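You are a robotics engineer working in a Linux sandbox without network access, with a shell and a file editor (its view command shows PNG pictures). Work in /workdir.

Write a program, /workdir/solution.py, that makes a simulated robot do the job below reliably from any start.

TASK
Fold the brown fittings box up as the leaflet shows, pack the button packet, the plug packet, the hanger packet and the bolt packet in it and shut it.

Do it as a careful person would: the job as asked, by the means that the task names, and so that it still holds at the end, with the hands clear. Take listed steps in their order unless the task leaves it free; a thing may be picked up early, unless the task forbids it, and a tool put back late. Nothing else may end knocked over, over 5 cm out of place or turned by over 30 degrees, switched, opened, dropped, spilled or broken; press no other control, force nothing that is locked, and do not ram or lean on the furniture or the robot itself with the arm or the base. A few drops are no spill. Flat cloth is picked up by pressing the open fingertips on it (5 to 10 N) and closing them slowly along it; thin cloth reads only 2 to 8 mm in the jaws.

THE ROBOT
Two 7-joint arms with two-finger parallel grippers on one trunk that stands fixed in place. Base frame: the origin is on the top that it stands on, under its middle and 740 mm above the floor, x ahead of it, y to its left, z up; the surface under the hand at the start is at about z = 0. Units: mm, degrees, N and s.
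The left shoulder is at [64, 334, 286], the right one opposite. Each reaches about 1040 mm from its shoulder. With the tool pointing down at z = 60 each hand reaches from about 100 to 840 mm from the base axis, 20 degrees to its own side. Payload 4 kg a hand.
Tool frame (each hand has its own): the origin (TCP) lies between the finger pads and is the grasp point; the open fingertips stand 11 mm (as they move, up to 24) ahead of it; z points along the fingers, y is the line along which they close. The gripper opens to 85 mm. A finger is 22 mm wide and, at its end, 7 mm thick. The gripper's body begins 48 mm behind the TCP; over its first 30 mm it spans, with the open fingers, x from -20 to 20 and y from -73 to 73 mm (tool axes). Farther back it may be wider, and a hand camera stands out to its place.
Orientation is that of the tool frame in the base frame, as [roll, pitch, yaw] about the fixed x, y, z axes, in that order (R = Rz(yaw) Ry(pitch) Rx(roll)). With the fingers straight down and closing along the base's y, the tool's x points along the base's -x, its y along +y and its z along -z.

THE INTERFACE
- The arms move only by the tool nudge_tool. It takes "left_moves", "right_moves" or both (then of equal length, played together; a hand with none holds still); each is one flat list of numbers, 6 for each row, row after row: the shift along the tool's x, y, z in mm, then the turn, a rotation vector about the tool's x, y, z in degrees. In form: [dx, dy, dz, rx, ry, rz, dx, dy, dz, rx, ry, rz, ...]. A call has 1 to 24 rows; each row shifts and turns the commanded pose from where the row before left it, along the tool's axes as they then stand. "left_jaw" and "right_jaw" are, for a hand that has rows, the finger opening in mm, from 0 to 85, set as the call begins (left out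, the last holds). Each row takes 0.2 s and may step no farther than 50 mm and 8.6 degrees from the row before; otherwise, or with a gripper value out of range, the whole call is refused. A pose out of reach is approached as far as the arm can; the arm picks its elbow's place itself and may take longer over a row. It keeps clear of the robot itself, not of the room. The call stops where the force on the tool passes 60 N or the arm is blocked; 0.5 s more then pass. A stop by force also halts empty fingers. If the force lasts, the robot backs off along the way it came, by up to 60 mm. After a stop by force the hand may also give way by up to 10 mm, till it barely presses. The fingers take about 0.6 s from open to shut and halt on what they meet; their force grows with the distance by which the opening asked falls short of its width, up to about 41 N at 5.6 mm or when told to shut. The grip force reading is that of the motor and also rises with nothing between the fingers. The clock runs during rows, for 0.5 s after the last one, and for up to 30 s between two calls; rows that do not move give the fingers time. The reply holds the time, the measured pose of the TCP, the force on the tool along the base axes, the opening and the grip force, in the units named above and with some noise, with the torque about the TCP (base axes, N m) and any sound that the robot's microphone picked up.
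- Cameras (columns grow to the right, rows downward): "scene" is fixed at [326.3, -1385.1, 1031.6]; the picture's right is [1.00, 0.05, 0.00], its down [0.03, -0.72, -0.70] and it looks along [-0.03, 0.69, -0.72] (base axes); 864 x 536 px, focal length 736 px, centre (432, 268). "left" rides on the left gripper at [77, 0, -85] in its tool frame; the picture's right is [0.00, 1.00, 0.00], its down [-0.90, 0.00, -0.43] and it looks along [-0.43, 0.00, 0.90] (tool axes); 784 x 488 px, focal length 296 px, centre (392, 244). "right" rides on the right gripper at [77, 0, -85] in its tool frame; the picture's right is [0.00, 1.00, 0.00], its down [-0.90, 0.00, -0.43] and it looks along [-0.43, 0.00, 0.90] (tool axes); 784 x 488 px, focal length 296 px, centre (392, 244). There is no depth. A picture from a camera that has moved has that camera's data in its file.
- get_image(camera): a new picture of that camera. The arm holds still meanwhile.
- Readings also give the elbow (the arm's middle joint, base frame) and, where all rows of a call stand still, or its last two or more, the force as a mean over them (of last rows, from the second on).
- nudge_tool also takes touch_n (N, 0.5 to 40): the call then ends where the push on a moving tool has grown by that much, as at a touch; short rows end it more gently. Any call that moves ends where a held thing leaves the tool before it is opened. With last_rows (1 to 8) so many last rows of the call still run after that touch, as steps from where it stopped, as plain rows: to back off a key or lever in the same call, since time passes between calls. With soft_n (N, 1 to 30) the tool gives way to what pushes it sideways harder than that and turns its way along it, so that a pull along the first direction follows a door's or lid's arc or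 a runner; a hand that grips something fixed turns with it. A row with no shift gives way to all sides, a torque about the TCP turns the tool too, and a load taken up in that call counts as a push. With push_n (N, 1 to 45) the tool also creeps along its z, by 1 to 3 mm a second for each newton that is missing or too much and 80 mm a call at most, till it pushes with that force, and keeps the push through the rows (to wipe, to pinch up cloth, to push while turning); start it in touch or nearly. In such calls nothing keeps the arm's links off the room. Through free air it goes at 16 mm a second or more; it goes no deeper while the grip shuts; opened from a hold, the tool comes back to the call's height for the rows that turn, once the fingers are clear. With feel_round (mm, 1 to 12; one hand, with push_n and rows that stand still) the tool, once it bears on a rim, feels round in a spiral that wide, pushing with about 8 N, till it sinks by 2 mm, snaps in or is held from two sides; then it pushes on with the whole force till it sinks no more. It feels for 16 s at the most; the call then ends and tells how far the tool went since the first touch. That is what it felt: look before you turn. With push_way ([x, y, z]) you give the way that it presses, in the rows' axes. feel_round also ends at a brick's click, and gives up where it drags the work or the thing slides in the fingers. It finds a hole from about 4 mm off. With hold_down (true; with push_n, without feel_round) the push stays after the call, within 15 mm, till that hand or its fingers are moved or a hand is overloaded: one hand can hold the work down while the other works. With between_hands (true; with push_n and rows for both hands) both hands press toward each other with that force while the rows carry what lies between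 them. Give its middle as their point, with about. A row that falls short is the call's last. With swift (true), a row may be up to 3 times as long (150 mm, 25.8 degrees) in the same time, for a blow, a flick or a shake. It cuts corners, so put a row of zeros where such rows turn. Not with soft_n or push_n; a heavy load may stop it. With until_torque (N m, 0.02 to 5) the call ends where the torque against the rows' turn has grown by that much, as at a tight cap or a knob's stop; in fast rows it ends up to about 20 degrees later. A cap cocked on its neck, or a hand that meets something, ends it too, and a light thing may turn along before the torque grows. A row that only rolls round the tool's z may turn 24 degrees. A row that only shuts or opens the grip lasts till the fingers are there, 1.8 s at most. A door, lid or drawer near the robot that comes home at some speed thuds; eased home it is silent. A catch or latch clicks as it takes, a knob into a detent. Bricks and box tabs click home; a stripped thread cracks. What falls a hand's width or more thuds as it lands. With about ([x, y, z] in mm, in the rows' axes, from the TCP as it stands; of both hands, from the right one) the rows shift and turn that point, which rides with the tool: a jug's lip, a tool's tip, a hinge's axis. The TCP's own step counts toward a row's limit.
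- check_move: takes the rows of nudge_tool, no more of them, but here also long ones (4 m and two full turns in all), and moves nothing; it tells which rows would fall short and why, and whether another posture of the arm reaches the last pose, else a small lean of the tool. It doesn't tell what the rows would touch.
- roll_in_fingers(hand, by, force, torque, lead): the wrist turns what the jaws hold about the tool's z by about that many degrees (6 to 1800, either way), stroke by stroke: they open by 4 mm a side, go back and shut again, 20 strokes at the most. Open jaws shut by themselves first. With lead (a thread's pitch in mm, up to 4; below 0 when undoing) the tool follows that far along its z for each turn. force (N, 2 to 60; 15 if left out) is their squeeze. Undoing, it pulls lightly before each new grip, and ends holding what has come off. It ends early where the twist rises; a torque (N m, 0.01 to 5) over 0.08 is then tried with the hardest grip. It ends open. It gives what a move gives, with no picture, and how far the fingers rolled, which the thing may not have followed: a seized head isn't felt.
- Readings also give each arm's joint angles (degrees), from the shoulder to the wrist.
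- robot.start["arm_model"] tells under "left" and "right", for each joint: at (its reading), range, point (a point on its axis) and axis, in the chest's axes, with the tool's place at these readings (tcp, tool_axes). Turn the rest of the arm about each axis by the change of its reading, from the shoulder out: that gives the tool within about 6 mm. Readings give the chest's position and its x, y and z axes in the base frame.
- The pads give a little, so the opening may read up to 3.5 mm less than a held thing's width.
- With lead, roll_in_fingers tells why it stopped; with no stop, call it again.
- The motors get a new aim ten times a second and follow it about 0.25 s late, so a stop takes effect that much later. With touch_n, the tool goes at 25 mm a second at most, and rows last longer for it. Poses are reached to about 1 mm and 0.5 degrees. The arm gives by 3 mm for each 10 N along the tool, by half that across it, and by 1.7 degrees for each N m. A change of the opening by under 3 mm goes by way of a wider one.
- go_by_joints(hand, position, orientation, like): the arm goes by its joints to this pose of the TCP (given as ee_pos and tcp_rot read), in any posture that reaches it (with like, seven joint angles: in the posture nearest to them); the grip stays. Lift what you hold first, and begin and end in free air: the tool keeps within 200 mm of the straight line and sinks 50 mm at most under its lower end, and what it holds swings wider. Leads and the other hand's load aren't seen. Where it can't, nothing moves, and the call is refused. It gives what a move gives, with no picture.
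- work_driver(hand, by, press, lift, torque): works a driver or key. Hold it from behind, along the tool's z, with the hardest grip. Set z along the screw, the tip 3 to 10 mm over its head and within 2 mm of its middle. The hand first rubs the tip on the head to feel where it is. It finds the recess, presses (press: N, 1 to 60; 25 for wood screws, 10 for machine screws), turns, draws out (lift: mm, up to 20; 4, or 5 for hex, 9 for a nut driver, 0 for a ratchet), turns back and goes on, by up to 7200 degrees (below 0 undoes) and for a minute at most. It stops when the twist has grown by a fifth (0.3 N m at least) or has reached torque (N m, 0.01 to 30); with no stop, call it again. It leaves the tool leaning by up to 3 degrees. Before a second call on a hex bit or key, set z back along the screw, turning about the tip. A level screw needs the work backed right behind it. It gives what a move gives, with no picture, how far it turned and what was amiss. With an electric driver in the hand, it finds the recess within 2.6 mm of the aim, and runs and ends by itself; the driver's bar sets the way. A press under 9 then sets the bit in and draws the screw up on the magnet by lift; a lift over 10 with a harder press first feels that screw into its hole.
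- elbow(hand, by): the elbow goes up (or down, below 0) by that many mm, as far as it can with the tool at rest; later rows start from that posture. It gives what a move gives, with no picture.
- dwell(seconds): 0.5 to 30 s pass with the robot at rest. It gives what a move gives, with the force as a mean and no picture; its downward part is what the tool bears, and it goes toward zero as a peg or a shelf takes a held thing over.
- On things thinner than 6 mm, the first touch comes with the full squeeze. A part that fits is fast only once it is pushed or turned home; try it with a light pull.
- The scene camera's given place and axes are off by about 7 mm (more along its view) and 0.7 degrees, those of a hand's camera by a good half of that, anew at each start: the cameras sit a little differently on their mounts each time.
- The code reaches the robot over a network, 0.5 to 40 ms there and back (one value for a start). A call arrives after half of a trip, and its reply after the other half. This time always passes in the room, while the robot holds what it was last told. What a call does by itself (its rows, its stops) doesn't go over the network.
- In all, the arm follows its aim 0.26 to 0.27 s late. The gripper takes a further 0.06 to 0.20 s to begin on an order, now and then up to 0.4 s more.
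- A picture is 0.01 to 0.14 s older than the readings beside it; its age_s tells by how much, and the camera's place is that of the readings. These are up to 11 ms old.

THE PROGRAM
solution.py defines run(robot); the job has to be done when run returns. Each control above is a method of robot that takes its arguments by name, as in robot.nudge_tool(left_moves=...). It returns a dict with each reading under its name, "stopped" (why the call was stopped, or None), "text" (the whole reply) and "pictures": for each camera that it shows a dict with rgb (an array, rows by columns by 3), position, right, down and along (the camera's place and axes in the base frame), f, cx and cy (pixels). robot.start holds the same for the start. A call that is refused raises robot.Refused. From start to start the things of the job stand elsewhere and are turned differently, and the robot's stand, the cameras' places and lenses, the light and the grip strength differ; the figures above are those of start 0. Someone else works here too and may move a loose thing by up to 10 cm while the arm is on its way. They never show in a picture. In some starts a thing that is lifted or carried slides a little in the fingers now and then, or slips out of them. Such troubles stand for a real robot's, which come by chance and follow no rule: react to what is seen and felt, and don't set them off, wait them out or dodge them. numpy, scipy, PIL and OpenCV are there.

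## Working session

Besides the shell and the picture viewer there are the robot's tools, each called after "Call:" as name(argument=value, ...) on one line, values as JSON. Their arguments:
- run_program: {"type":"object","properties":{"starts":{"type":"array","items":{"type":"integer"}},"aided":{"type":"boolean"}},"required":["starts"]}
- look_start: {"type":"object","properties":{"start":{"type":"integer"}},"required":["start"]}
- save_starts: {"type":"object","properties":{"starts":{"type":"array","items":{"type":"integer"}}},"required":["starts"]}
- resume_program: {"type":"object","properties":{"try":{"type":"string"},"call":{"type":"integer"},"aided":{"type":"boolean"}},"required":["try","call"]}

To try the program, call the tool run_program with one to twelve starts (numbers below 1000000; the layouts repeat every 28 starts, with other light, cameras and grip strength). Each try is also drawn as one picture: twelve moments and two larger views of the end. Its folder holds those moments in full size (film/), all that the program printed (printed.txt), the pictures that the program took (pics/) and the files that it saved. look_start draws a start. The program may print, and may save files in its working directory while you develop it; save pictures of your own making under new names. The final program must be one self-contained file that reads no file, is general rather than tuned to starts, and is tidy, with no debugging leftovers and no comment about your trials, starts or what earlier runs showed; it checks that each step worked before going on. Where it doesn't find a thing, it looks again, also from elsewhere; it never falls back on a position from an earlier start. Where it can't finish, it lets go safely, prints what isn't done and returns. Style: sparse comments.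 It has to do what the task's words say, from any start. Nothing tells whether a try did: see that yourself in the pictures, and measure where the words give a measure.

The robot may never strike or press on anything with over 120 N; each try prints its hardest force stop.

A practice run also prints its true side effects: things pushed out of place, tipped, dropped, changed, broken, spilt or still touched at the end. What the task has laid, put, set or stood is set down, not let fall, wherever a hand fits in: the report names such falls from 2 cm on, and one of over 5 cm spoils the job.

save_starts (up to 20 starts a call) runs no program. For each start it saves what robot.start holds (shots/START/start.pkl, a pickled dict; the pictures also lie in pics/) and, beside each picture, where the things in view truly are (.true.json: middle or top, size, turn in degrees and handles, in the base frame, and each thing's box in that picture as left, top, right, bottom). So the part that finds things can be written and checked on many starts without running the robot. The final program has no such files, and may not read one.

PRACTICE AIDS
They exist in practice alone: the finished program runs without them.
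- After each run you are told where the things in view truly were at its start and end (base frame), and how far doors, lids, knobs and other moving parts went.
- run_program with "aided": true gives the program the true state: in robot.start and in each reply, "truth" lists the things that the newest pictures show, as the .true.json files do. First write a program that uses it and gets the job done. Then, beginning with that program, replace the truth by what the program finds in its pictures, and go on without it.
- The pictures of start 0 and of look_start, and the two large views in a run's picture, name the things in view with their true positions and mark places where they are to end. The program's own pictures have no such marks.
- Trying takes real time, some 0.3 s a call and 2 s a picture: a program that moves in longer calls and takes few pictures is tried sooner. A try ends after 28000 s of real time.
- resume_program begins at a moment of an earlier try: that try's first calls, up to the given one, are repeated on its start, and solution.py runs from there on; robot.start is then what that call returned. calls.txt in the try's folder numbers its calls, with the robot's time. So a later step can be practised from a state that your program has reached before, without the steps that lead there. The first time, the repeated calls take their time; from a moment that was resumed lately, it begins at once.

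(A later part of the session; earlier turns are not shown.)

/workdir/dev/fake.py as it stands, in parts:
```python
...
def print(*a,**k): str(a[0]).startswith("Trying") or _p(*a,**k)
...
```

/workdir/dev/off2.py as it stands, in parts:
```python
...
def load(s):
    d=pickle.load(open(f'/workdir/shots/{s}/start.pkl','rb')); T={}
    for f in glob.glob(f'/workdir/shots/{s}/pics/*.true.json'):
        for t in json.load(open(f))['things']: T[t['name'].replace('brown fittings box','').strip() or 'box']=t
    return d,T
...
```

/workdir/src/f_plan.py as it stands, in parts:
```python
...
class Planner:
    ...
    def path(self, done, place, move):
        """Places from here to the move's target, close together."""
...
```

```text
truly, at the end (base frame, mm): brown fittings box middle [294.0, 72.0, 2.0], turned 172.0 degrees; button packet middle [328.0, 34.0, 13.0], turned 172.0 degrees; plug packet middle [254.0, 44.0, 12.0], turned -8.0 degrees; hanger packet middle [331.0, 93.0, 12.0], turned 173.0 degrees; bolt packet middle [256.0, 103.0, 12.0], turned 173.0 degrees; brown fittings box lid middle [293.0, 65.0, 54.0], turned to 93.0 degrees (shut 90.0, open 0.0); brown fittings box wall top middle [305.0, 150.0, 55.0], turned to 87.6 degrees (shut 90.0, open 0.0); brown fittings box front wall middle [306.0, 153.0, 28.0], turned to 89.5 degrees (shut 90.0, open 0.0); brown fittings box inner wall middle [305.0, 146.0, 29.0], turned to 91.6 degrees (shut 90.0, open 0.0); brown fittings box lid flap middle [304.0, 142.0, 31.0], turned to 86.7 degrees (shut 90.0, open 0.0); brown fittings box left front ear middle [362.0, 142.0, 28.0], turned to 89.6 degrees (shut 90.0, open 0.0); brown fittings box left lid wing middle [375.0, 57.0, 33.0], turned to 90.0 degrees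 (shut 90.0, open 0.0); brown fittings box back wall middle [283.0, -9.0, 28.0], turned to 87.7 degrees (shut 90.0, open 0.0); brown fittings box left side middle [380.0, 60.0, 28.0], turned to 89.4 degrees (shut 90.0, open 0.0); brown fittings box left back ear middle [340.0, -13.0, 28.0], turned to 89.5 degrees (shut 90.0, open 0.0); brown fittings box right side middle [209.0, 85.0, 28.0], turned to 89.4 degrees (shut 90.0, open 0.0)
truly, parts that move: brown fittings box left front ear turns from 90 (shut) to 0 (open) degrees: -0 at the start, -0.1 to 133.2 on the way, 89.6 at the end; brown fittings box left side turns from 90 (shut) to 0 (open) degrees: -0 at the start, -0 to 134.1 on the way, 89.4 at the end; brown fittings box left back ear turns from 90 (shut) to 0 (open) degrees: 0 at the start, -0.1 to 141.5 on the way, 89.5 at the end; brown fittings box inner wall turns from 90 (shut) to 0 (open) degrees: -0 at the start, -0 to 110.9 on the way, 91.6 at the end; brown fittings box wall top turns from 90 (shut) to 0 (open) degrees: -0 at the start, -0.1 to 97.3 on the way, 87.6 at the end; brown fittings box front wall turns from 90 (shut) to 0 (open) degrees: -0 at the start, -0 to 91 on the way, 89.5 at the end; brown fittings box right front ear turns from 90 (shut) to 0 (open) degrees: -0 at the start, -0.6 to 134.2 on the way, 89.6 at the end; brown fittings box right side turns from 90 (shut) to 0 (open) degrees: -0 at the start, -0 to 134.5 on the way, 89.4 at the end
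Trying again: the box isn't where it was

start 9: the program ran to its end; ended at 551 s after 264 calls; force stops 0; side effects: none; picture: runs/060_start9/film.png
truly, at the start (base frame, mm): brown fittings box middle [48.0, 144.0, 2.0], turned -3.0 degrees; button packet middle [114.0, -142.0, 10.0], turned 100.0 degrees; brown fittings box inside top [48.0, 146.0, 3.0], turned -3.0 degrees; plug packet middle [234.0, -38.0, 9.0], turned -117.0 degrees; hanger packet middle [204.0, -164.0, 9.0], turned -81.0 degrees; bolt packet middle [21.0, -161.0, 9.0], turned -28.0 degrees; box leaflet middle [401.0, 238.0, 133.0], turned -85.0 degrees; brown fittings box right side middle [161.0, 138.0, 2.0], turned to -0.0 degrees (shut 90.0, open 0.0)
truly, at the end (base frame, mm): brown fittings box middle [306.0, -210.0, 2.0], turned 127.0 degrees; button packet middle [298.0, 580.0, 10.0], turned 0.0 degrees; brown fittings box inside top [305.0, -211.0, 3.0], turned 127.0 degrees; plug packet middle [419.0, 580.0, 9.0], turned 180.0 degrees; hanger packet middle [199.0, 661.0, 9.0], turned 180.0 degrees; bolt packet middle [-41.0, 660.0, 9.0], turned -180.0 degrees; brown fittings box right side middle [251.0, -137.0, 28.0], turned to 78.5 degrees (shut 90.0, open 0.0); brown fittings box right front ear middle [335.0, -107.0, 33.0], turned to 75.5 degrees (shut 90.0, open 0.0); brown fittings box left side middle [362.0, -283.0, 28.0], turned to 78.2 degrees (shut 90.0, open 0.0); brown fittings box right back ear middle [165.0, -203.0, 28.0], turned to -0.1 degrees (shut 90.0, open 0.0); brown fittings box back wall middle [220.0, -276.0, 2.0], turned to 0.0 degrees (shut 90.0, open 0.0); brown fittings box front wall middle [392.0, -144.0, 2.0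], turned to 0.0 degrees (shut 90.0, open 0.0); brown fittings box left back ear middle [277.0, -349.0, 27.0], turned to -0.3 degrees (shut 90.0, open 0.0); brown fittings box left front ear middle [448.0, -218.0, 27.0], turned to -0.1 degrees (shut 90.0, open 0.0); brown fittings box wall top middle [416.0, -126.0, 2.0], turned to -0.0 degrees (shut 90.0, open 0.0); brown fittings box inner wall middle [439.0, -108.0, 2.0], turned to -0.0 degrees (shut 90.0, open 0.0)
truly, parts that move: brown fittings box right side turns from 90 (shut) to 0 (open) degrees: -0 at the start, -0 to 134.2 on the way, 78.5 at the end; brown fittings box inner wall turns from 90 (shut) to 0 (open) degrees: -0 at the start, -0 to -0 on the way, -0 at the end; brown fittings box wall top turns from 90 (shut) to 0 (open) degrees: -0 at the start, -0 to -0 on the way, -0 at the end; brown fittings box right front ear turns from 90 (shut) to 0 (open) degrees: -0 at the start, -0.1 to 131.1 on the way, 75.5 at the end; brown fittings box front wall turns from 90 (shut) to 0 (open) degrees: -0 at the start, -0 to 0.2 on the way, 0 at the end; brown fittings box left front ear turns from 90 (shut) to 0 (open) degrees: -0 at the start, -0.1 to 0.1 on the way, -0.1 at the end; brown fittings box left side turns from 90 (shut) to 0 (open) degrees: -0 at the start, -0 to 134.2 on the way, 78.2 at the end; brown fittings box right back ear turns from 90 (shut) to 0 (open) degrees: 0 at the start, -0.1 to 0 on the way, -0.1 at the end
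Trying again: the box isn't where it was
Trying again: the box isn't where it was
Trying again: the box isn't where it was
Trying again: the box isn't where it was

start 1: the program ran to its end; ended at 1370 s after 719 calls; force stops 0; side effects: none; picture: runs/060_start1/film.png
truly, at the start (base frame, mm): brown fittings box middle [261.0, -428.0, 2.0], turned 51.0 degrees; button packet middle [563.0, -404.0, 10.0], turned 124.0 degrees; brown fittings box inside top [260.0, -427.0, 3.0], turned 51.0 degrees; plug packet middle [559.0, -575.0, 9.0], turned -81.0 degrees; hanger packet middle [557.0, -719.0, 9.0], turned -14.0 degrees; bolt packet middle [378.0, -666.0, 9.0], turned 11.0 degrees; box leaflet middle [355.0, -84.0, 133.0], turned -41.0 degrees; brown fittings box inner wall middle [391.0, -534.0, 2.0], turned to -0.0 degrees (shut 90.0, open 0.0); brown fittings box wall top middle [368.0, -516.0, 2.0], turned to -0.0 degrees (shut 90.0, open 0.0); brown fittings box front wall middle [345.0, -497.0, 2.0], turned to -0.0 degrees (shut 90.0, open 0.0); brown fittings box left front ear middle [273.0, -584.0, 2.0], turned to -0.0 degrees (shut 90.0, open 0.0); brown fittings box right front ear middle [416.0, -409.0, 2.0], turned to -0.0 degrees (shut 90.0, open 0.0); brown fittings box right back ear middle [249.0, -273.0, 2.0], turned to 0.0 degrees (shut 90.0, open 0.0); brown fittings box right lid wing middle [160.0, -213.0, 2.0], turned to 0.0 degrees (shut 90.0, open 0.0); brown fittings box right side middle [333.0, -341.0, 2.0], turned to -0.0 degrees (shut 90.0, open 0.0); brown fittings box left side middle [189.0, -516.0, 2.0], turned to -0.0 degrees (shut 90.0, open 0.0)
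truly, at the end (base frame, mm): brown fittings box middle [398.0, -395.0, 2.0], turned -179.0 degrees; button packet middle [435.0, -431.0, 13.0], turned 2.0 degrees; brown fittings box inside top [398.0, -397.0, 3.0], turned -179.0 degrees; plug packet middle [361.0, -432.0, 12.0], turned 1.0 degrees; hanger packet middle [433.0, -370.0, 12.0], turned -178.0 degrees; bolt packet middle [358.0, -371.0, 12.0], turned 2.0 degrees; brown fittings box lid middle [398.0, -403.0, 55.0], turned to 91.7 degrees (shut 90.0, open 0.0); brown fittings box wall top middle [396.0, -317.0, 55.0], turned to 82.1 degrees (shut 90.0, open 0.0); brown fittings box lid flap middle [396.0, -325.0, 34.0], turned to 87.9 degrees (shut 90.0, open 0.0); brown fittings box front wall middle [396.0, -314.0, 28.0], turned to 89.5 degrees (shut 90.0, open 0.0); brown fittings box inner wall middle [396.0, -321.0, 29.0], turned to 97.1 degrees (shut 90.0, open 0.0); brown fittings box right front ear middle [339.0, -318.0, 28.0], turned to 89.6 degrees (shut 90.0, open 0.0); brown fittings box back wall middle [400.0, -478.0, 28.0], turned to 87.6 degrees (shut 90.0, open 0.0); brown fittings box right lid wing middle [316.0, -401.0, 35.0], turned to 90.7 degrees (shut 90.0, open 0.0); brown fittings box left lid wing middle [479.0, -397.0, 35.0], turned to 93.4 degrees (shut 90.0, open 0.0); brown fittings box right back ear middle [342.0, -475.0, 28.0], turned to 89.6 degrees (shut 90.0, open 0.0)
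truly, parts that move: brown fittings box inner wall turns from 90 (shut) to 0 (open) degrees: -0 at the start, -0 to 111.1 on the way, 97.1 at the end; brown fittings box wall top turns from 90 (shut) to 0 (open) degrees: -0 at the start, -0 to 98.1 on the way, 82.1 at the end; brown fittings box front wall turns from 90 (shut) to 0 (open) degrees: -0 at the start, -0 to 90.8 on the way, 89.5 at the end; brown fittings box left front ear turns from 90 (shut) to 0 (open) degrees: -0 at the start, -1 to 132.8 on the way, 89.6 at the end; brown fittings box right front ear turns from 90 (shut) to 0 (open) degrees: -0 at the start, -0.7 to 135.1 on the way, 89.6 at the end; brown fittings box right back ear turns from 90 (shut) to 0 (open) degrees: 0 at the start, -0.7 to 139.7 on the way, 89.6 at the end; brown fittings box right lid wing turns from 90 (shut) to 0 (open) degrees: 0 at the start, 0 to 157.8 on the way, 90.7 at the end; brown fittings box right side turns from 90 (shut) to 0 (open) degrees: -0 at the start, -0 to 134.6 on the way, 89.2 at the end
Trying again: the tabs didn't click home

start 18: the program ran to its end; ended at 956 s after 508 calls; force stops 0; side effects: none; picture: runs/060_start18/film.png
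truly, at the start (base frame, mm): brown fittings box middle [244.0, -444.0, 2.0], turned 22.0 degrees; button packet middle [529.0, -691.0, 10.0], turned 41.0 degrees; brown fittings box inside top [243.0, -443.0, 3.0], turned 22.0 degrees; plug packet middle [642.0, -603.0, 9.0], turned -114.0 degrees; hanger packet middle [492.0, -330.0, 9.0], turned 92.0 degrees; bolt packet middle [497.0, -475.0, 9.0], turned 57.0 degrees; box leaflet middle [535.0, -115.0, 133.0], turned -37.0 degrees; brown fittings box right side middle [349.0, -401.0, 2.0], turned to -0.0 degrees (shut 90.0, open 0.0); brown fittings box right front ear middle [389.0, -501.0, 2.0], turned to -0.0 degrees (shut 90.0, open 0.0); brown fittings box front wall middle [285.0, -544.0, 2.0], turned to -0.0 degrees (shut 90.0, open 0.0); brown fittings box wall top middle [296.0, -572.0, 2.0], turned to -0.0 degrees (shut 90.0, open 0.0); brown fittings box right back ear middle [308.0, -302.0, 2.0], turned to 0.0 degrees (shut 90.0, open 0.0); brown fittings box inner wall middle [307.0, -599.0, 2.0], turned to -0.0 degrees (shut 90.0, open 0.0); brown fittings box back wall middle [203.0, -344.0, 2.0], turned to -0.0 degrees (shut 90.0, open 0.0); brown fittings box right lid wing middle [258.0, -207.0, 2.0], turned to 0.0 degrees (shut 90.0, open 0.0); brown fittings box left side middle [139.0, -487.0, 2.0], turned to -0.0 degrees (shut 90.0, open 0.0)
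truly, at the end (base frame, mm): brown fittings box middle [426.0, -332.0, 2.0], turned 172.0 degrees; button packet middle [529.0, -691.0, 10.0], turned 41.0 degrees; brown fittings box inside top [426.0, -333.0, 3.0], turned 172.0 degrees; plug packet middle [642.0, -603.0, 9.0], turned -114.0 degrees; hanger packet middle [721.0, -381.0, 9.0], turned -60.0 degrees; bolt packet middle [702.0, -500.0, 9.0], turned 0.0 degrees; brown fittings box right lid wing middle [317.0, -533.0, 22.0], turned to 91.9 degrees (shut 90.0, open 0.0); brown fittings box lid middle [398.0, -541.0, 2.0], turned to 0.0 degrees (shut 90.0, open 0.0); brown fittings box right back ear middle [358.0, -405.0, 28.0], turned to 83.6 degrees (shut 90.0, open 0.0); brown fittings box back wall middle [412.0, -439.0, 2.0], turned to -0.0 degrees (shut 90.0, open 0.0); brown fittings box left back ear middle [473.0, -422.0, 29.0], turned to 80.3 degrees (shut 90.0, open 0.0); brown fittings box lid flap middle [387.0, -625.0, 22.0], turned to 67.0 degrees (shut 90.0, open 0.0); brown fittings box left lid wing middle [499.0, -558.0, 2.0], turned to 0.6 degrees (shut 90.0, open 0.0); brown fittings box right side middle [340.0, -320.0, 28.0], turned to 89.7 degrees (shut 90.0, open 0.0); brown fittings box left side middle [513.0, -343.0, 28.0], turned to 88.9 degrees (shut 90.0, open 0.0); brown fittings box wall top middle [437.0, -254.0, 55.0], turned to 84.5 degrees (shut 90.0, open 0.0)
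truly, parts that move: brown fittings box right side turns from 90 (shut) to 0 (open) degrees: -0 at the start, -0 to 134.4 on the way, 89.7 at the end; brown fittings box right front ear turns from 90 (shut) to 0 (open) degrees: -0 at the start, -0.4 to 132.5 on the way, 89.6 at the end; brown fittings box front wall turns from 90 (shut) to 0 (open) degrees: -0 at the start, -0 to 90.7 on the way, 89.5 at the end; brown fittings box wall top turns from 90 (shut) to 0 (open) degrees: -0 at the start, -0.1 to 97.3 on the way, 84.5 at the end; brown fittings box right back ear turns from 90 (shut) to 0 (open) degrees: 0 at the start, -0.4 to 143.2 on the way, 83.6 at the end; brown fittings box inner wall turns from 90 (shut) to 0 (open) degrees: -0 at the start, -0 to 110.5 on the way, 94.6 at the end; brown fittings box back wall turns from 90 (shut) to 0 (open) degrees: -0 at the start, -0.3 to 0.5 on the way, -0 at the end; brown fittings box right lid wing turns from 90 (shut) to 0 (open) degrees: 0 at the start, 0 to 156.4 on the way, 91.9 at the end
Trying again: stopped in row 5 (left hand): the arm was blocked; the commanded pose is now the measured one
Trying again: stopped in row 5 (left hand): the arm was blocked; the commanded pose is now the measured one
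Trying again: stopped in row 5 (left hand): the arm was blocked; the commanded pose is now the measured one
Trying again: stopped in row 5 (left hand): the arm was blocked; the commanded pose is now the measured one

start 19: the program ran to its end; ended at 1271 s after 632 calls; force stops 0; side effects: none; picture: runs/060_start19/film.png
truly, at the start (base frame, mm): brown fittings box middle [267.0, -402.0, 2.0], turned 81.0 degrees; button packet middle [534.0, -472.0, 10.0], turned 156.0 degrees; brown fittings box inside top [266.0, -402.0, 3.0], turned 81.0 degrees; plug packet middle [421.0, -658.0, 9.0], turned -58.0 degrees; hanger packet middle [632.0, -550.0, 9.0], turned -95.0 degrees; bolt packet middle [514.0, -758.0, 9.0], turned 61.0 degrees; box leaflet middle [529.0, -211.0, 133.0], turned -47.0 degrees; brown fittings box left front ear middle [356.0, -530.0, 2.0], turned to -0.0 degrees (shut 90.0, open 0.0); brown fittings box left side middle [250.0, -514.0, 2.0], turned to 0.0 degrees (shut 90.0, open 0.0); brown fittings box inner wall middle [433.0, -428.0, 2.0], turned to -0.0 degrees (shut 90.0, open 0.0); brown fittings box wall top middle [404.0, -423.0, 2.0], turned to -0.0 degrees (shut 90.0, open 0.0); brown fittings box front wall middle [374.0, -419.0, 2.0], turned to -0.0 degrees (shut 90.0, open 0.0); brown fittings box right front ear middle [391.0, -307.0, 2.0], turned to -0.0 degrees (shut 90.0, open 0.0); brown fittings box left back ear middle [144.0, -497.0, 2.0], turned to 0.0 degrees (shut 90.0, open 0.0)
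truly, at the end (base frame, mm): brown fittings box middle [407.0, -437.0, 2.0], turned -179.0 degrees; button packet middle [445.0, -477.0, 13.0], turned 2.0 degrees; plug packet middle [371.0, -475.0, 12.0], turned 4.0 degrees; hanger packet middle [444.0, -413.0, 12.0], turned -179.0 degrees; bolt packet middle [369.0, -414.0, 12.0], turned 1.0 degrees; brown fittings box lid middle [407.0, -444.0, 54.0], turned to 92.8 degrees (shut 90.0, open 0.0); brown fittings box wall top middle [406.0, -358.0, 55.0], turned to 83.7 degrees (shut 90.0, open 0.0); brown fittings box front wall middle [406.0, -355.0, 28.0], turned to 89.5 degrees (shut 90.0, open 0.0); brown fittings box inner wall middle [406.0, -362.0, 29.0], turned to 95.5 degrees (shut 90.0, open 0.0); brown fittings box lid flap middle [406.0, -367.0, 31.0], turned to 87.0 degrees (shut 90.0, open 0.0); brown fittings box right lid wing middle [325.0, -442.0, 33.0], turned to 90.6 degrees (shut 90.0, open 0.0); brown fittings box right front ear middle [348.0, -359.0, 28.0], turned to 89.6 degrees (shut 90.0, open 0.0); brown fittings box back wall middle [408.0, -519.0, 28.0], turned to 87.6 degrees (shut 90.0, open 0.0); box leaflet middle [529.0, -211.0, 133.0], turned -47.0 degrees; brown fittings box right side middle [320.0, -438.0, 28.0], turned to 89.4 degrees (shut 90.0, open 0.0); brown fittings box left lid wing middle [489.0, -439.0, 33.0], turned to 89.6 degrees (shut 90.0, open 0.0)
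truly, parts that move: brown fittings box left front ear turns from 90 (shut) to 0 (open) degrees: -0 at the start, -1 to 131 on the way, 89.6 at the end; brown fittings box left side turns from 90 (shut) to 0 (open) degrees: 0 at the start, 0 to 134.8 on the way, 89.1 at the end; brown fittings box inner wall turns from 90 (shut) to 0 (open) degrees: -0 at the start, -0 to 109.8 on the way, 95.5 at the end; brown fittings box wall top turns from 90 (shut) to 0 (open) degrees: -0 at the start, -0 to 98.2 on the way, 83.7 at the end; brown fittings box front wall turns from 90 (shut) to 0 (open) degrees: -0 at the start, -0 to 90.7 on the way, 89.5 at the end; brown fittings box right front ear turns from 90 (shut) to 0 (open) degrees: -0 at the start, -1.3 to 131.1 on the way, 89.6 at the end; brown fittings box left back ear turns from 90 (shut) to 0 (open) degrees: 0 at the start, -1 to 141.9 on the way, 89.6 at the end; brown fittings box right side turns from 90 (shut) to 0 (open) degrees: -0 at the start, -0 to 135 on the way, 89.4 at the end

start 21: the program ran to its end; ended at 969 s after 520 calls; force stops 0; side effects: none; picture: runs/060_start21/film.png
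truly, at the start (base frame, mm): brown fittings box middle [263.0, -340.0, 2.0], turned 54.0 degrees; button packet middle [535.0, -631.0, 10.0], turned 23.0 degrees; brown fittings box inside top [262.0, -339.0, 3.0], turned 54.0 degrees; plug packet middle [588.0, -430.0, 9.0], turned 76.0 degrees; hanger packet middle [618.0, -575.0, 9.0], turned -164.0 degrees; bolt packet middle [358.0, -615.0, 9.0], turned 163.0 degrees; box leaflet middle [563.0, -135.0, 133.0], turned -40.0 degrees; brown fittings box inner wall middle [399.0, -438.0, 2.0], turned to -0.0 degrees (shut 90.0, open 0.0); brown fittings box wall top middle [375.0, -421.0, 2.0], turned to -0.0 degrees (shut 90.0, open 0.0); brown fittings box left front ear middle [284.0, -494.0, 2.0], turned to -0.0 degrees (shut 90.0, open 0.0); brown fittings box right back ear middle [242.0, -185.0, 2.0], turned to 0.0 degrees (shut 90.0, open 0.0); brown fittings box front wall middle [351.0, -403.0, 2.0], turned to -0.0 degrees (shut 90.0, open 0.0); brown fittings box right side middle [329.0, -248.0, 2.0], turned to -0.0 degrees (shut 90.0, open 0.0); brown fittings box right lid wing middle [149.0, -131.0, 2.0], turned to 0.0 degrees (shut 90.0, open 0.0); brown fittings box right front ear middle [417.0, -311.0, 2.0], turned to -0.0 degrees (shut 90.0, open 0.0); brown fittings box left side middle [197.0, -431.0, 2.0], turned to -0.0 degrees (shut 90.0, open 0.0)
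truly, at the end (base frame, mm): brown fittings box middle [403.0, -322.0, 2.0], turned 174.0 degrees; button packet middle [580.0, -700.0, 10.0], turned 0.0 degrees; brown fittings box inside top [403.0, -324.0, 3.0], turned 174.0 degrees; plug packet middle [719.0, -421.0, 9.0], turned 0.0 degrees; hanger packet middle [618.0, -575.0, 9.0], turned -164.0 degrees; bolt packet middle [461.0, -760.0, 9.0], turned 0.0 degrees; brown fittings box right lid wing middle [302.0, -528.0, 22.0], turned to 92.8 degrees (shut 90.0, open 0.0); brown fittings box lid middle [383.0, -533.0, 2.0], turned to 0.0 degrees (shut 90.0, open 0.0); brown fittings box right back ear middle [338.0, -399.0, 28.0], turned to 81.1 degrees (shut 90.0, open 0.0); brown fittings box back wall middle [393.0, -430.0, 2.0], turned to -0.1 degrees (shut 90.0, open 0.0); brown fittings box lid flap middle [374.0, -618.0, 22.0], turned to 65.7 degrees (shut 90.0, open 0.0); brown fittings box left back ear middle [453.0, -410.0, 28.0], turned to 80.8 degrees (shut 90.0, open 0.0); brown fittings box left lid wing middle [484.0, -546.0, 2.0], turned to 0.5 degrees (shut 90.0, open 0.0); brown fittings box right side middle [317.0, -314.0, 28.0], turned to 89.5 degrees (shut 90.0, open 0.0); brown fittings box left side middle [489.0, -331.0, 28.0], turned to 89.6 degrees (shut 90.0, open 0.0); brown fittings box wall top middle [411.0, -244.0, 55.0], turned to 82.4 degrees (shut 90.0, open 0.0)
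truly, parts that move: brown fittings box inner wall turns from 90 (shut) to 0 (open) degrees: -0 at the start, -0 to 108.9 on the way, 96.8 at the end; brown fittings box wall top turns from 90 (shut) to 0 (open) degrees: -0 at the start, -0.1 to 97.2 on the way, 82.4 at the end; brown fittings box left front ear turns from 90 (shut) to 0 (open) degrees: -0 at the start, -0.3 to 131.9 on the way, 89.6 at the end; brown fittings box right back ear turns from 90 (shut) to 0 (open) degrees: 0 at the start, -1.1 to 139.9 on the way, 81.1 at the end; brown fittings box front wall turns from 90 (shut) to 0 (open) degrees: -0 at the start, -0 to 90.7 on the way, 89.5 at the end; brown fittings box right side turns from 90 (shut) to 0 (open) degrees: -0 at the start, -0 to 134.8 on the way, 89.5 at the end; brown fittings box right lid wing turns from 90 (shut) to 0 (open) degrees: 0 at the start, 0 to 158 on the way, 92.8 at the end; brown fittings box right front ear turns from 90 (shut) to 0 (open) degrees: -0 at the start, -1.1 to 134.1 on the way, 89.6 at the end
Trying again: stopped in row 5 (left hand): the arm was blocked; the commanded pose is now the measured one
Trying again: stopped in row 5 (left hand): the arm was blocked; the commanded pose is now the measured one
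Trying again: stopped in row 5 (left hand): the arm was blocked; the commanded pose is now the measured one
Trying again: stopped in row 5 (left hand): the arm was blocked; the commanded pose is now the measured one

start 25: the program ran to its end; ended at 1318 s after 690 calls; force stops 0; side effects: none; picture: runs/060_start25/film.png
truly, at the start (base frame, mm): brown fittings box middle [312.0, -389.0, 2.0], turned 62.0 degrees; button packet middle [386.0, -650.0, 10.0], turned 75.0 degrees; brown fittings box inside top [310.0, -389.0, 3.0], turned 62.0 degrees; plug packet middle [655.0, -510.0, 9.0], turned -12.0 degrees; hanger packet middle [550.0, -748.0, 9.0], turned -122.0 degrees; bolt packet middle [517.0, -629.0, 9.0], turned 132.0 degrees; box leaflet middle [431.0, -107.0, 133.0], turned -39.0 degrees; brown fittings box inner wall middle [460.0, -467.0, 2.0], turned to -0.0 degrees (shut 90.0, open 0.0); brown fittings box left front ear middle [354.0, -539.0, 2.0], turned to -0.0 degrees (shut 90.0, open 0.0); brown fittings box wall top middle [434.0, -454.0, 2.0], turned to -0.0 degrees (shut 90.0, open 0.0); brown fittings box front wall middle [407.0, -440.0, 2.0], turned to -0.0 degrees (shut 90.0, open 0.0); brown fittings box left side middle [259.0, -490.0, 2.0], turned to -0.0 degrees (shut 90.0, open 0.0); brown fittings box right front ear middle [459.0, -339.0, 2.0], turned to -0.0 degrees (shut 90.0, open 0.0); brown fittings box right side middle [364.0, -289.0, 2.0], turned to -0.0 degrees (shut 90.0, open 0.0); brown fittings box right back ear middle [269.0, -239.0, 2.0], turned to 0.0 degrees (shut 90.0, open 0.0); brown fittings box right lid wing middle [169.0, -199.0, 2.0], turned to 0.0 degrees (shut 90.0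, open 0.0)
truly, at the end (base frame, mm): brown fittings box middle [413.0, -396.0, 2.0], turned -179.0 degrees; button packet middle [452.0, -435.0, 13.0], turned 3.0 degrees; brown fittings box inside top [413.0, -398.0, 3.0], turned -179.0 degrees; plug packet middle [377.0, -436.0, 12.0], turned -177.0 degrees; hanger packet middle [449.0, -372.0, 12.0], turned -179.0 degrees; bolt packet middle [374.0, -372.0, 12.0], turned 2.0 degrees; brown fittings box lid middle [413.0, -403.0, 54.0], turned to 92.8 degrees (shut 90.0, open 0.0); brown fittings box wall top middle [411.0, -317.0, 55.0], turned to 83.9 degrees (shut 90.0, open 0.0); brown fittings box front wall middle [411.0, -314.0, 28.0], turned to 89.5 degrees (shut 90.0, open 0.0); brown fittings box inner wall middle [412.0, -321.0, 29.0], turned to 95.3 degrees (shut 90.0, open 0.0); brown fittings box lid flap middle [412.0, -326.0, 31.0], turned to 87.0 degrees (shut 90.0, open 0.0); brown fittings box right front ear middle [354.0, -319.0, 28.0], turned to 89.6 degrees (shut 90.0, open 0.0); brown fittings box right lid wing middle [332.0, -402.0, 33.0], turned to 91.5 degrees (shut 90.0, open 0.0); brown fittings box back wall middle [415.0, -478.0, 28.0], turned to 87.7 degrees (shut 90.0, open 0.0); brown fittings box right back ear middle [358.0, -476.0, 28.0], turned to 89.6 degrees (shut 90.0, open 0.0); brown fittings box right side middle [327.0, -398.0, 28.0], turned to 89.4 degrees (shut 90.0, open 0.0)
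truly, parts that move: brown fittings box inner wall turns from 90 (shut) to 0 (open) degrees: -0 at the start, -0 to 110.6 on the way, 95.3 at the end; brown fittings box left front ear turns from 90 (shut) to 0 (open) degrees: -0 at the start, -0.1 to 131.8 on the way, 89.6 at the end; brown fittings box wall top turns from 90 (shut) to 0 (open) degrees: -0 at the start, -0 to 97.7 on the way, 83.9 at the end; brown fittings box front wall turns from 90 (shut) to 0 (open) degrees: -0 at the start, -0 to 90.6 on the way, 89.5 at the end; brown fittings box left side turns from 90 (shut) to 0 (open) degrees: -0 at the start, -0 to 133.9 on the way, 89.2 at the end; brown fittings box right front ear turns from 90 (shut) to 0 (open) degrees: -0 at the start, -0 to 131.4 on the way, 89.6 at the end; brown fittings box right side turns from 90 (shut) to 0 (open) degrees: -0 at the start, -0 to 132.2 on the way, 89.4 at the end; brown fittings box right back ear turns from 90 (shut) to 0 (open) degrees: 0 at the start, 0 to 142.7 on the way, 89.6 at the end
Trying again: the plug packet isn't between the fingers
Trying again: stopped in row 6 (right hand): the held thing left the tool; the commanded pose is now the measured one
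```

```bash
cd /workdir; ./sm 060 | grep -v '^ *$' | tr -s ' \n' ' ' | sed 's/ref\([0-9]*\) /ref\1\n/g'
```

```text
0 (L0) P si P mv si ea ea mv ea ea fr !103 FAILED the card's edge slipped off the finger call 289 pry < perform < fold < advance fr !122 FAILED the card's edge slipped off the finger call 324 pry < perform < fold < advance mv fr in wi fl mv wi ba P mv pa li END t 1345.3 cpu 83 err2.3 sh0.45 ref0
1 (L1) P si P mv si P ea ea ea P mv ea fr mv in !161 FAILED the tabs didn't click home call 400 perform < fold < advance < finish in fl mv wi wi mv ba pa li END t 1369.8 cpu 81 err2.5 sh0.49 ref0
5 (L5) P P si P !44 FAILED the right arm found no way call 120 travel < travel < shift_packet < park P P mv si ea ea ea mv ea fr !146 FAILED the card's edge slipped off the finger call 378 pry < perform < fold < advance fr in !170 FAILED the box isn't where it was call 427 check_box < approach < take_hold < fold mv in wi mv wi fl ba mv pa li END t 1490.2 cpu 94 err2.6 sh0.55 ref5
6 (L6) P P si P P mv si ea ea mv ea ea fr in !131 FAILED the box isn't where it was call 349 check_box < approach < take_hold < fold mv in wi fl mv wi !207 FAILED stopped in row 5 (left hand): the arm was blocked (hand on something outside) call 517 play < move < perform < ta wi !223 FAILED stopped in row 5 (left hand): the arm was blocked (hand on something outside) call 548 play < move < perform < ta wi !236 FAILED stopped in row 5 (left hand): the arm was blocked (hand on something outside) call 569 play < move < perform < ta wi !252 FAILED stopped in row 5 (left hand): the arm was blocked (hand on something outside) call 600 play < move < perform < ta END t 1162.4 cpu 94 err1.9 sh0.53 ref0
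7 (L7) P P !16 FAILED stopped (right hand): the held thing left the tool call 41 jump < travel < shift_packet < park si mv si ea P mv ea ea ea fr in !129 FAILED the box isn't where it was call 319 check_box < approach < take_hold < fold in wi mv wi fl ba pa !223 FAILED stopped (right hand): the held thing left the tool call 529 jump < travel < shift_packet < pack pa !245 FAILED stopped (right hand): the held thing left the tool call 593 jump < travel < shift_packet < pack pa li END t 1251.7 cpu 91 err2.0 sh0.48 ref0
9 (L9) P P si P P mv si ea ea !69 FAILED the box isn't where it was call 227 check_box < approach < take_hold < fold ea !78 FAILED the box isn't where it was call 237 check_box < approach < take_hold < fold ea !87 FAILED the box isn't where it was call 246 check_box < approach < take_hold < fold ea !96 FAILED the box isn't where it was call 255 check_box < approach < take_hold < fold ea !105 FAILED the box isn't where it was call 264 check_box < approach < take_hold < fold END t 551.1 cpu 81 err2.0 sh0.32 ref0
13 (L13) P si P !27 FAILED stopped (right hand): the held thing left the tool call 75 jump < travel < shift_packet < park P P P !44 FAILED stopped (right hand): the held thing left the tool call 116 jump < travel < shift_packet < park P mv si ea ea ea ea fr mv in wi fl mv wi !191 FAILED stopped in row 5 (left hand): the arm was blocked call 492 play < move < perform < take_hold wi !203 FAILED stopped in row 5 (left hand): the arm was blocked call 510 play < move < perform < take_hold wi !215 FAILED stopped in row 5 (left hand): the arm was blocked call 528 play < move < perform < take_hold END t 999.8 cpu 93 err1.8 sh0.61 ref0
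14 (L14) P P si mv si ea ea mv ea ea fr in !121 FAILED the box isn't where it was call 315 check_box < approach < take_hold < fold in wi fl mv wi ba P pa pa li END t 1257.4 cpu 94 err2.6 sh0.61 ref1
18 (L18) P si P mv si ea ea ea ea fr mv in wi fl mv wi !166 FAILED stopped in row 5 (left hand): the arm was blocked call 435 play < move < perform < take_hold wi !178 FAILED stopped in row 5 (left hand): the arm was blocked call 453 play < move < perform < take_hold wi !190 FAILED stopped in row 5 (left hand): the arm was blocked call 471 play < move < perform < take_hold wi !202 FAILED stopped in row 5 (left hand): the arm was blocked call 489 play < move < perform < take_hold wi !214 FAILED stopped in row 5 (left hand): the arm was blocked call 507 play < move < perform < take_hold END t 955.9 cpu 86 err1.9 sh0.47 ref0
19 (L19) P si si ea ea P P mv ea ea fr mv in wi mv wi fl ba mv pa li END t 1271.1 cpu 75 err2.7 sh0.5 ref0
21 (L21) P si P mv si ea ea ea ea fr P mv in wi fl mv wi !170 FAILED stopped in row 5 (left hand): the arm was blocked call 447 play < move < perform < take_hold wi !182 FAILED stopped in row 5 (left hand): the arm was blocked call 465 play < move < perform < take_hold wi !194 FAILED stopped in row 5 (left hand): the arm was blocked call 483 play < move < perform < take_hold wi !206 FAILED stopped in row 5 (left hand): the arm was blocked call 501 play < move < perform < take_hold wi !218 FAILED stopped in row 5 (left hand): the arm was blocked call 519 play < move < perform < take_hold END t 969.4 cpu 88 err1.6 sh0.56 ref0
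25 (L25) P si si ea ea ea P P mv ea fr mv in wi mv wi fl ba mv pa !221 FAILED the plug packet isn't between the fingers call 558 shift_packet < pack < advance < finish P pa !244 FAILED stopped in row 6 (right hand): the held thing left the tool call 621 play < move < shift_packet < pack pa li END t 1317.7 cpu 84 err2.4 sh0.62 ref0
```

```bash
cd /workdir
cat > dev/rec.py <<'E'
# rec.py RUN START a b hand
import sys,pickle,numpy as np
def recs(r,s):
    f=open(f'/workdir/runs/{r}_start{s}/rec.bin','rb')
    while True:
        try: yield pickle.load(f)
        except EOFError: return
if __name__=='__main__':
    r,s,a,b,h=sys.argv[1:6]; g=lambda v:' '.join('%.0f'%x for x in v)
    for c,n,k,x in recs(r,s):
        if int(a)<=c<=int(b):
            mv=np.reshape(k.get(h+'_moves',[]),(-1,6))
            print(c,n[:5],x['time'],len(mv),g(mv.sum(0)),{q:(np.round(v,2).tolist()) for q,v in k.items() if 'moves' not in q and q not in('hand','like','position','orientation')},'p',x[h+'_ee_pos'],'F',g(x[h+'_contact_force']),'w',x[h+'_gripper_width'],'q',g(x[h+'_joint angles']),(x['stopped'] or '')[-30:])
E
python3 dev/rec.py 060 18 429 437 left; python3 dev/rec.py 060 6 512 518 left;  ./lg 060 18 '160,167p'; grep -h -A5 'wing' runs/060_start{0,5,7,19,25}/log.txt | grep -E 'with|hold' | cut -c1-100
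```

```text
429 nudge 857.8 1 -1 1 1 0 0 0 {} p [375.9, -498.4, 130.2] F -0 -0 -1 w 0.3 q 73 70 -2 29 20 46 151 
430 nudge 862.1 4 58 0 75 0 0 0 {'touch_n': 6} p [374.9, -499.5, 35.7] F -1 0 -0 w 0.3 q 73 77 -1 32 22 37 146 
431 nudge 863.8 6 9 0 12 0 0 0 {'touch_n': 3} p [374.7, -499.7, 28.5] F 0 0 0 w 0.3 q 73 77 -0 32 22 37 146 , as far along as the tool got
432 nudge 865.2 4 4 0 4 0 0 0 {} p [375.6, -499.6, 28.2] F -2 1 6 w 0.3 q 73 77 -0 33 22 36 146 
433 nudge 866.5 4 3 -0 2 0 0 0 {} p [375.5, -499.4, 28.1] F 1 -1 6 w 0.3 q 73 77 0 34 22 35 145 
512 nudge 1028.3 4 0 58 75 0 0 0 {'touch_n': 6} p [288.6, -517.0, 31.8] F 1 1 -0 w 0.1 q 74 73 -1 42 2 27 89 
513 nudge 1029.9 6 0 9 12 0 0 0 {'touch_n': 3} p [288.6, -515.8, 24.7] F -1 -0 1 w 0.1 q 74 73 -1 43 3 26 89 , as far along as the tool got
514 nudge 1031.3 4 1 3 4 0 0 0 {} p [288.3, -516.1, 24.2] F 1 2 4 w 0.1 q 75 73 -1 43 3 25 88 
515 nudge 1032.6 4 -1 3 2 0 0 0 {} p [288.1, -516.9, 23.9] F 0 -2 6 w 0.1 q 74 73 -1 44 3 24 88 
== (wing -1) call 421 t 831.9 cpu 76
with right 0 hold 38 [26 179] at [424 -324 172]
check_box [1.4 -0.6 0.0] sh 0.82 pic87 ERR [-1.5 -0.7 0.0]
bear 15 191 9 e -2 1 9 F -1 0 6 w 0.3 box [0.4 1.6 -0.0]
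hold 24.8 15 191 9 e -1 1 8 F 2 -9 23 w 0.3 box [0.4 1.6 -0.0]
STOP 435 stopped in row 5 (left hand): the arm was blocked; the commanded pose is now the measured  [74 75 1.7 39 24 30 142] 
FAILED stopped in row 5 (left hand): the arm was blocked call 435 t 870.1 cpu 76 play < move < perform < take_hold
find_box (([426 -325 172] 0.86 0.77) ([402 -521 -8.0] 1.00 0.24)) sh 0.77 pic90 ERR [-0.8 -1.3 0.1]

  with left 0 hold 38 [-25 150] at [295 -315 57]
  hold 40 | tip -25 164 9 e -1 1 4 F -0 3 45 w 0.2 box [-0.8 0.2 -0.1]
  hold 40 | tip -25 164 9 e -1 -1 4 F -0 1 44 w 0.2 box [-0.8 0.2 -0.1]
  with right 0 hold 27 [15 179] at [176 -197 214]
  hold 30.8 | tip 16 191 7 e -0 2 8 F -1 -5 32 w 0.2 box [-1.1 2.4 -0.5]
  hold 30.8 | tip 16 191 7 e 0 5 8 F -2 2 32 w 0.2 box [-1.1 2.4 -0.5]
  with left 0 hold 38 [-26 179] at [399 -408 52]
  hold 40 | tip -15 190 9 e -0 1 4 F 5 -1 45 w 0.2 box [-0.7 -1.3 -0.2]
  hold 40 | tip -15 190 9 e -3 2 4 F -4 2 46 w 0.2 box [-0.7 -1.3 -0.2]
  with right 0 hold 27 [15 179] at [239 -207 182]
  hold 29.9 | tip 14 191 7 e 2 3 7 F 4 -2 30 w 0.3 box [-1.0 2.7 -0.1]
  hold 29.9 | tip 14 191 7 e -1 5 7 F 3 -0 30 w 0.3 box [-1.0 2.7 -0.1]
  with left 0 hold 38 [-25 150] at [309 -347 44]
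  hold 40 | tip -24 164 9 e -1 1 4 F -3 4 43 w 0.0 box [1.2 1.3 -0.1]
  hold 40 | tip -25 164 9 e 1 -2 4 F 5 1 45 w 0.0 box [1.2 1.3 -0.1]
  with right 0 hold 16 [32 165] at [257 -46 190]
  hold 38.0 | tip 25 166 2 e -1 3 6 F -0 -4 39 w 0.0 box [1.1 -1.5 0.6]
  hold 38.0 | tip 25 166 3 e -1 5 6 F -2 -1 38 w 0.0 box [1.1 -1.5 0.6]
  with left 0 hold 38 [-26 179] at [388 -421 51]
  hold 40 | tip -15 190 9 e 0 1 5 F 3 -2 46 w 0.1 box [-0.5 0.8 0.2]
  hold 40 | tip -15 190 9 e -2 2 5 F -3 1 44 w 0.1 box [-0.5 0.8 0.2]
  with right 0 hold 27 [15 179] at [188 -202 211]
  hold 30.4 | tip 15 190 7 e 2 4 8 F -1 -6 31 w 0.1 box [2.0 1.8 -0.1]
  hold 30.4 | tip 15 190 7 e 2 7 8 F 0 0 30 w 0.1 box [2.0 1.8 -0.1]
  with left 0 hold 27 [-15 179] at [396 -426 53]
  hold 40 | tip -14 190 7 e -0 -0 4 F -6 -4 39 w 0.0 box [-2.3 1.5 -0.1]
  hold 40 | tip -14 190 7 e 4 2 4 F 2 -1 45 w 0.0 box [-2.3 1.5 -0.1]
  with right 0 hold 27 [15 179] at [193 -208 212]
  hold 30.1 | tip 15 190 7 e 1 3 7 F -1 -5 30 w 0.1 box [1.3 1.7 0.2]
  hold 30.1 | tip 15 190 7 e 2 6 7 F -0 1 30 w 0.1 box [1.3 1.7 0.2]Traceback (most recent call last):
  File "/workdir/dev/rec.py", line 13, in <module>
    print(c,n[:5],x['time'],len(mv),g(mv.sum(0)),{q:(np.round(v,2).tolist()) for q,v in k.items() if 'moves' not in q and q not in('hand','like','position','orientation')},'p',x[h+'_ee_pos'],'F',g(x[h+'_contact_force']),'w',x[h+'_gripper_width'],'q',g(x[h+'_joint angles']),(x['stopped'] or '')[-30:])
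                                                     ~~~~~~~~^^^^^
    return _wrapfunc(a, 'round', decimals=decimals, out=out)
    return _wrapit(obj, method, *args, **kwds)
    result = getattr(arr, method)(*args, **kwds)
numpy._core._exceptions._UFuncOutputCastingError: Cannot cast ufunc 'multiply' output from dtype('float64') to dtype('bool') with casting rule 'same_kind'
Traceback (most recent call last):
  File "/workdir/dev/rec.py", line 13, in <module>
    print(c,n[:5],x['time'],len(mv),g(mv.sum(0)),{q:(np.round(v,2).tolist()) for q,v in k.items() if 'moves' not in q and q not in('hand','like','position','orientation')},'p',x[h+'_ee_pos'],'F',g(x[h+'_contact_force']),'w',x[h+'_gripper_width'],'q',g(x[h+'_joint angles']),(x['stopped'] or '')[-30:])
                                                     ~~~~~~~~^^^^^
numpy._core._exceptions._UFuncOutputCastingError: Cannot cast ufunc 'multiply' output from dtype('float64') to dtype('bool') with casting rule 'same_kind'
```

```bash
cd /workdir && sed -i 's/np.round(v,2).tolist()/np.round(np.array(v,float),2).tolist()/' dev/rec.py; python3 dev/rec.py 060 18 433 437 left; python3 dev/rec.py 060 6 515 518 left; cat > /tmp/h.py <<'E'
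import sys,glob; sys.path.insert(0,'/workdir/dev'); from rec import *
rows=[]
for d in glob.glob('/workdir/runs/060_*'):
    s=d.split('start')[1]; R=list(recs('060',s))
    for i,(c,n,k,x) in enumerate(R):
        if k.get('hold_down') and R[i-1][2].get('hold_down'):
            h='left' if 'left_moves' in k else 'right'; p=np.array(x[h+'_ee_pos']); reach=np.linalg.norm(p[:2]-(60,330 if h=='left' else -330))
            rows.append((round(reach),s,c,round(k['push_n']),np.round(R[i-2][3][h+'_contact_force']).tolist(),np.round(R[i-1][3][h+'_contact_force']).tolist(),np.round(x[h+'_contact_force']).tolist(),bool(x['stopped'])))
for r in sorted(rows)[::-1]:
    if r[0]>730 and not (r[-1] and r[2]%2): print(*r)
E
python3 /tmp/h.py | sed 's/\.0//g'
```

```text
433 nudge 866.5 4 3 -0 2 0 0 0 {} p [375.5, -499.4, 28.1] F 1 -1 6 w 0.3 q 73 77 0 34 22 35 145 
434 nudge 868.1 5 -0 0 0 0 0 0 {'push_n': 24.79, 'push_way': [0.78, -0.09, 0.62], 'hold_down': 1.0} p [375.5, -499.3, 27.7] F -0 9 23 w 0.3 q 74 76 1 36 23 33 143 
435 nudge 870.1 5 4 4 -3 0 0 0 {'push_n': 24.79, 'push_way': [0.78, -0.09, 0.62], 'hold_down': 1.0} p [374.8, -498.4, 28.2] F 0 1 1 w 0.3 q 74 75 2 39 24 30 142 d pose is now the measured one
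436 nudge 872.9 11 -69 -1 -81 0 0 0 {} p [375.5, -498.9, 134.0] F -1 0 0 w 0.3 q 73 68 -2 36 23 39 147 
515 nudge 1032.6 4 -1 3 2 0 0 0 {} p [288.1, -516.9, 23.9] F 0 -2 6 w 0.1 q 74 73 -1 44 3 24 88 
516 nudge 1034.2 5 0 -1 1 0 0 0 {'push_n': 25.08, 'push_way': [-0.16, 0.79, 0.59], 'hold_down': 1.0} p [288.2, -516.8, 23.5] F -5 6 24 w 0.1 q 74 73 -2 46 3 22 88 
517 nudge 1036.2 5 2 4 -3 0 0 0 {'push_n': 25.08, 'push_way': [-0.16, 0.79, 0.59], 'hold_down': 1.0} p [288.0, -516.0, 23.7] F 0 1 2 w 0.1 q 74 72 -2 48 3 19 88 d pose is now the measured one
518 nudge 1039.2 12 0 -73 -84 0 0 0 {} p [288.0, -517.3, 134.7] F 1 -0 0 w 0.1 q 74 64 -3 45 4 30 88 
885 13 528 25 [0, 2, 8] [-1, 10, 23] [-0, 2, 2] True
881 13 510 25 [0, -1, 6] [0, -2, 21] [-2, 1, 3] True
881 13 492 25 [-1, 4, 8] [-3, 8, 23] [0, 1, 2] True
878 6 600 25 [-1, 2, 8] [1, 7, 24] [-1, 1, 1] True
877 6 548 25 [0, -1, 7] [-2, -1, 20] [-1, 4, 5] True
788 1 601 26 [-0, 4, 9] [-0, 5, 24] [1, 0, 26] False
774 5 364 28 [-1, 2, 9] [-0, 6, 29] [1, -2, 29] False
769 13 319 29 [-1, 1, 10] [-6, 7, 29] [1, -3, 26] False
768 5 405 29 [-1, 4, 10] [-1, 4, 28] [-1, 2, 30] False
768 0 171 29 [-0, 0, 8] [1, 3, 27] [2, 0, 28] False
766 5 254 29 [-0, 2, 9] [-1, -2, 26] [0, 2, 31] False
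764 6 215 29 [0, 1, 9] [-3, 9, 30] [3, -1, 29] False
763 1 552 29 [-1, 0, 8] [-4, 2, 28] [-0, -3, 29] False
763 1 184 29 [-0, -1, 7] [-3, 7, 29] [0, -2, 28] False
762 1 106 29 [1, 3, 9] [-0, 8, 28] [2, -0, 28] False
761 1 153 29 [1, 0, 5] [-1, 2, 27] [-0, 0, 30] False
760 19 604 15 [-1, 2, 9] [1, -0, 15] [0, 1, 17] False
758 5 65 29 [-1, 4, 9] [-0, 4, 29] [-0, 2, 30] False
758 0 275 29 [-0, 2, 8] [2, -4, 26] [0, 5, 32] False
757 18 263 29 [-1, 4, 8] [-6, 8, 28] [-3, 3, 30] False
754 7 297 29 [0, 0, 9] [-1, -0, 28] [1, 0, 31] False
752 0 309 29 [-1, 1, 8] [-3, 1, 28] [-1, -1, 31] False
750 1 277 29 [-0, 1, 9] [-4, 8, 29] [-2, 0, 30] False
748 6 327 29 [0, 3, 8] [1, 1, 29] [-0, 2, 31] False
748 25 113 29 [0, 2, 9] [-1, 6, 30] [0, 1, 30] False
747 6 148 29 [-1, 2, 10] [-0, 11, 29] [2, 1, 29] False
746 5 284 29 [-1, 4, 11] [1, 6, 30] [3, -1, 29] False
746 21 259 29 [-0, 1, 8] [3, 2, 28] [1, -0, 29] False
746 18 47 29 [-0, 2, 10] [-2, 6, 29] [-2, -2, 29] False
741 0 106 30 [0, -0, 9] [-6, 5, 29] [-2, -2, 30] False
738 13 290 30 [-2, 1, 10] [-5, 3, 30] [-3, 0, 30] False
737 25 252 30 [-2, 4, 10] [0, 6, 28] [2, 0, 29] False
734 5 567 30 [-0, 2, 10] [-5, 2, 30] [-4, 0, 30] False
732 19 252 30 [-1, 3, 11] [2, -0, 28] [1, 1, 32] False
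```

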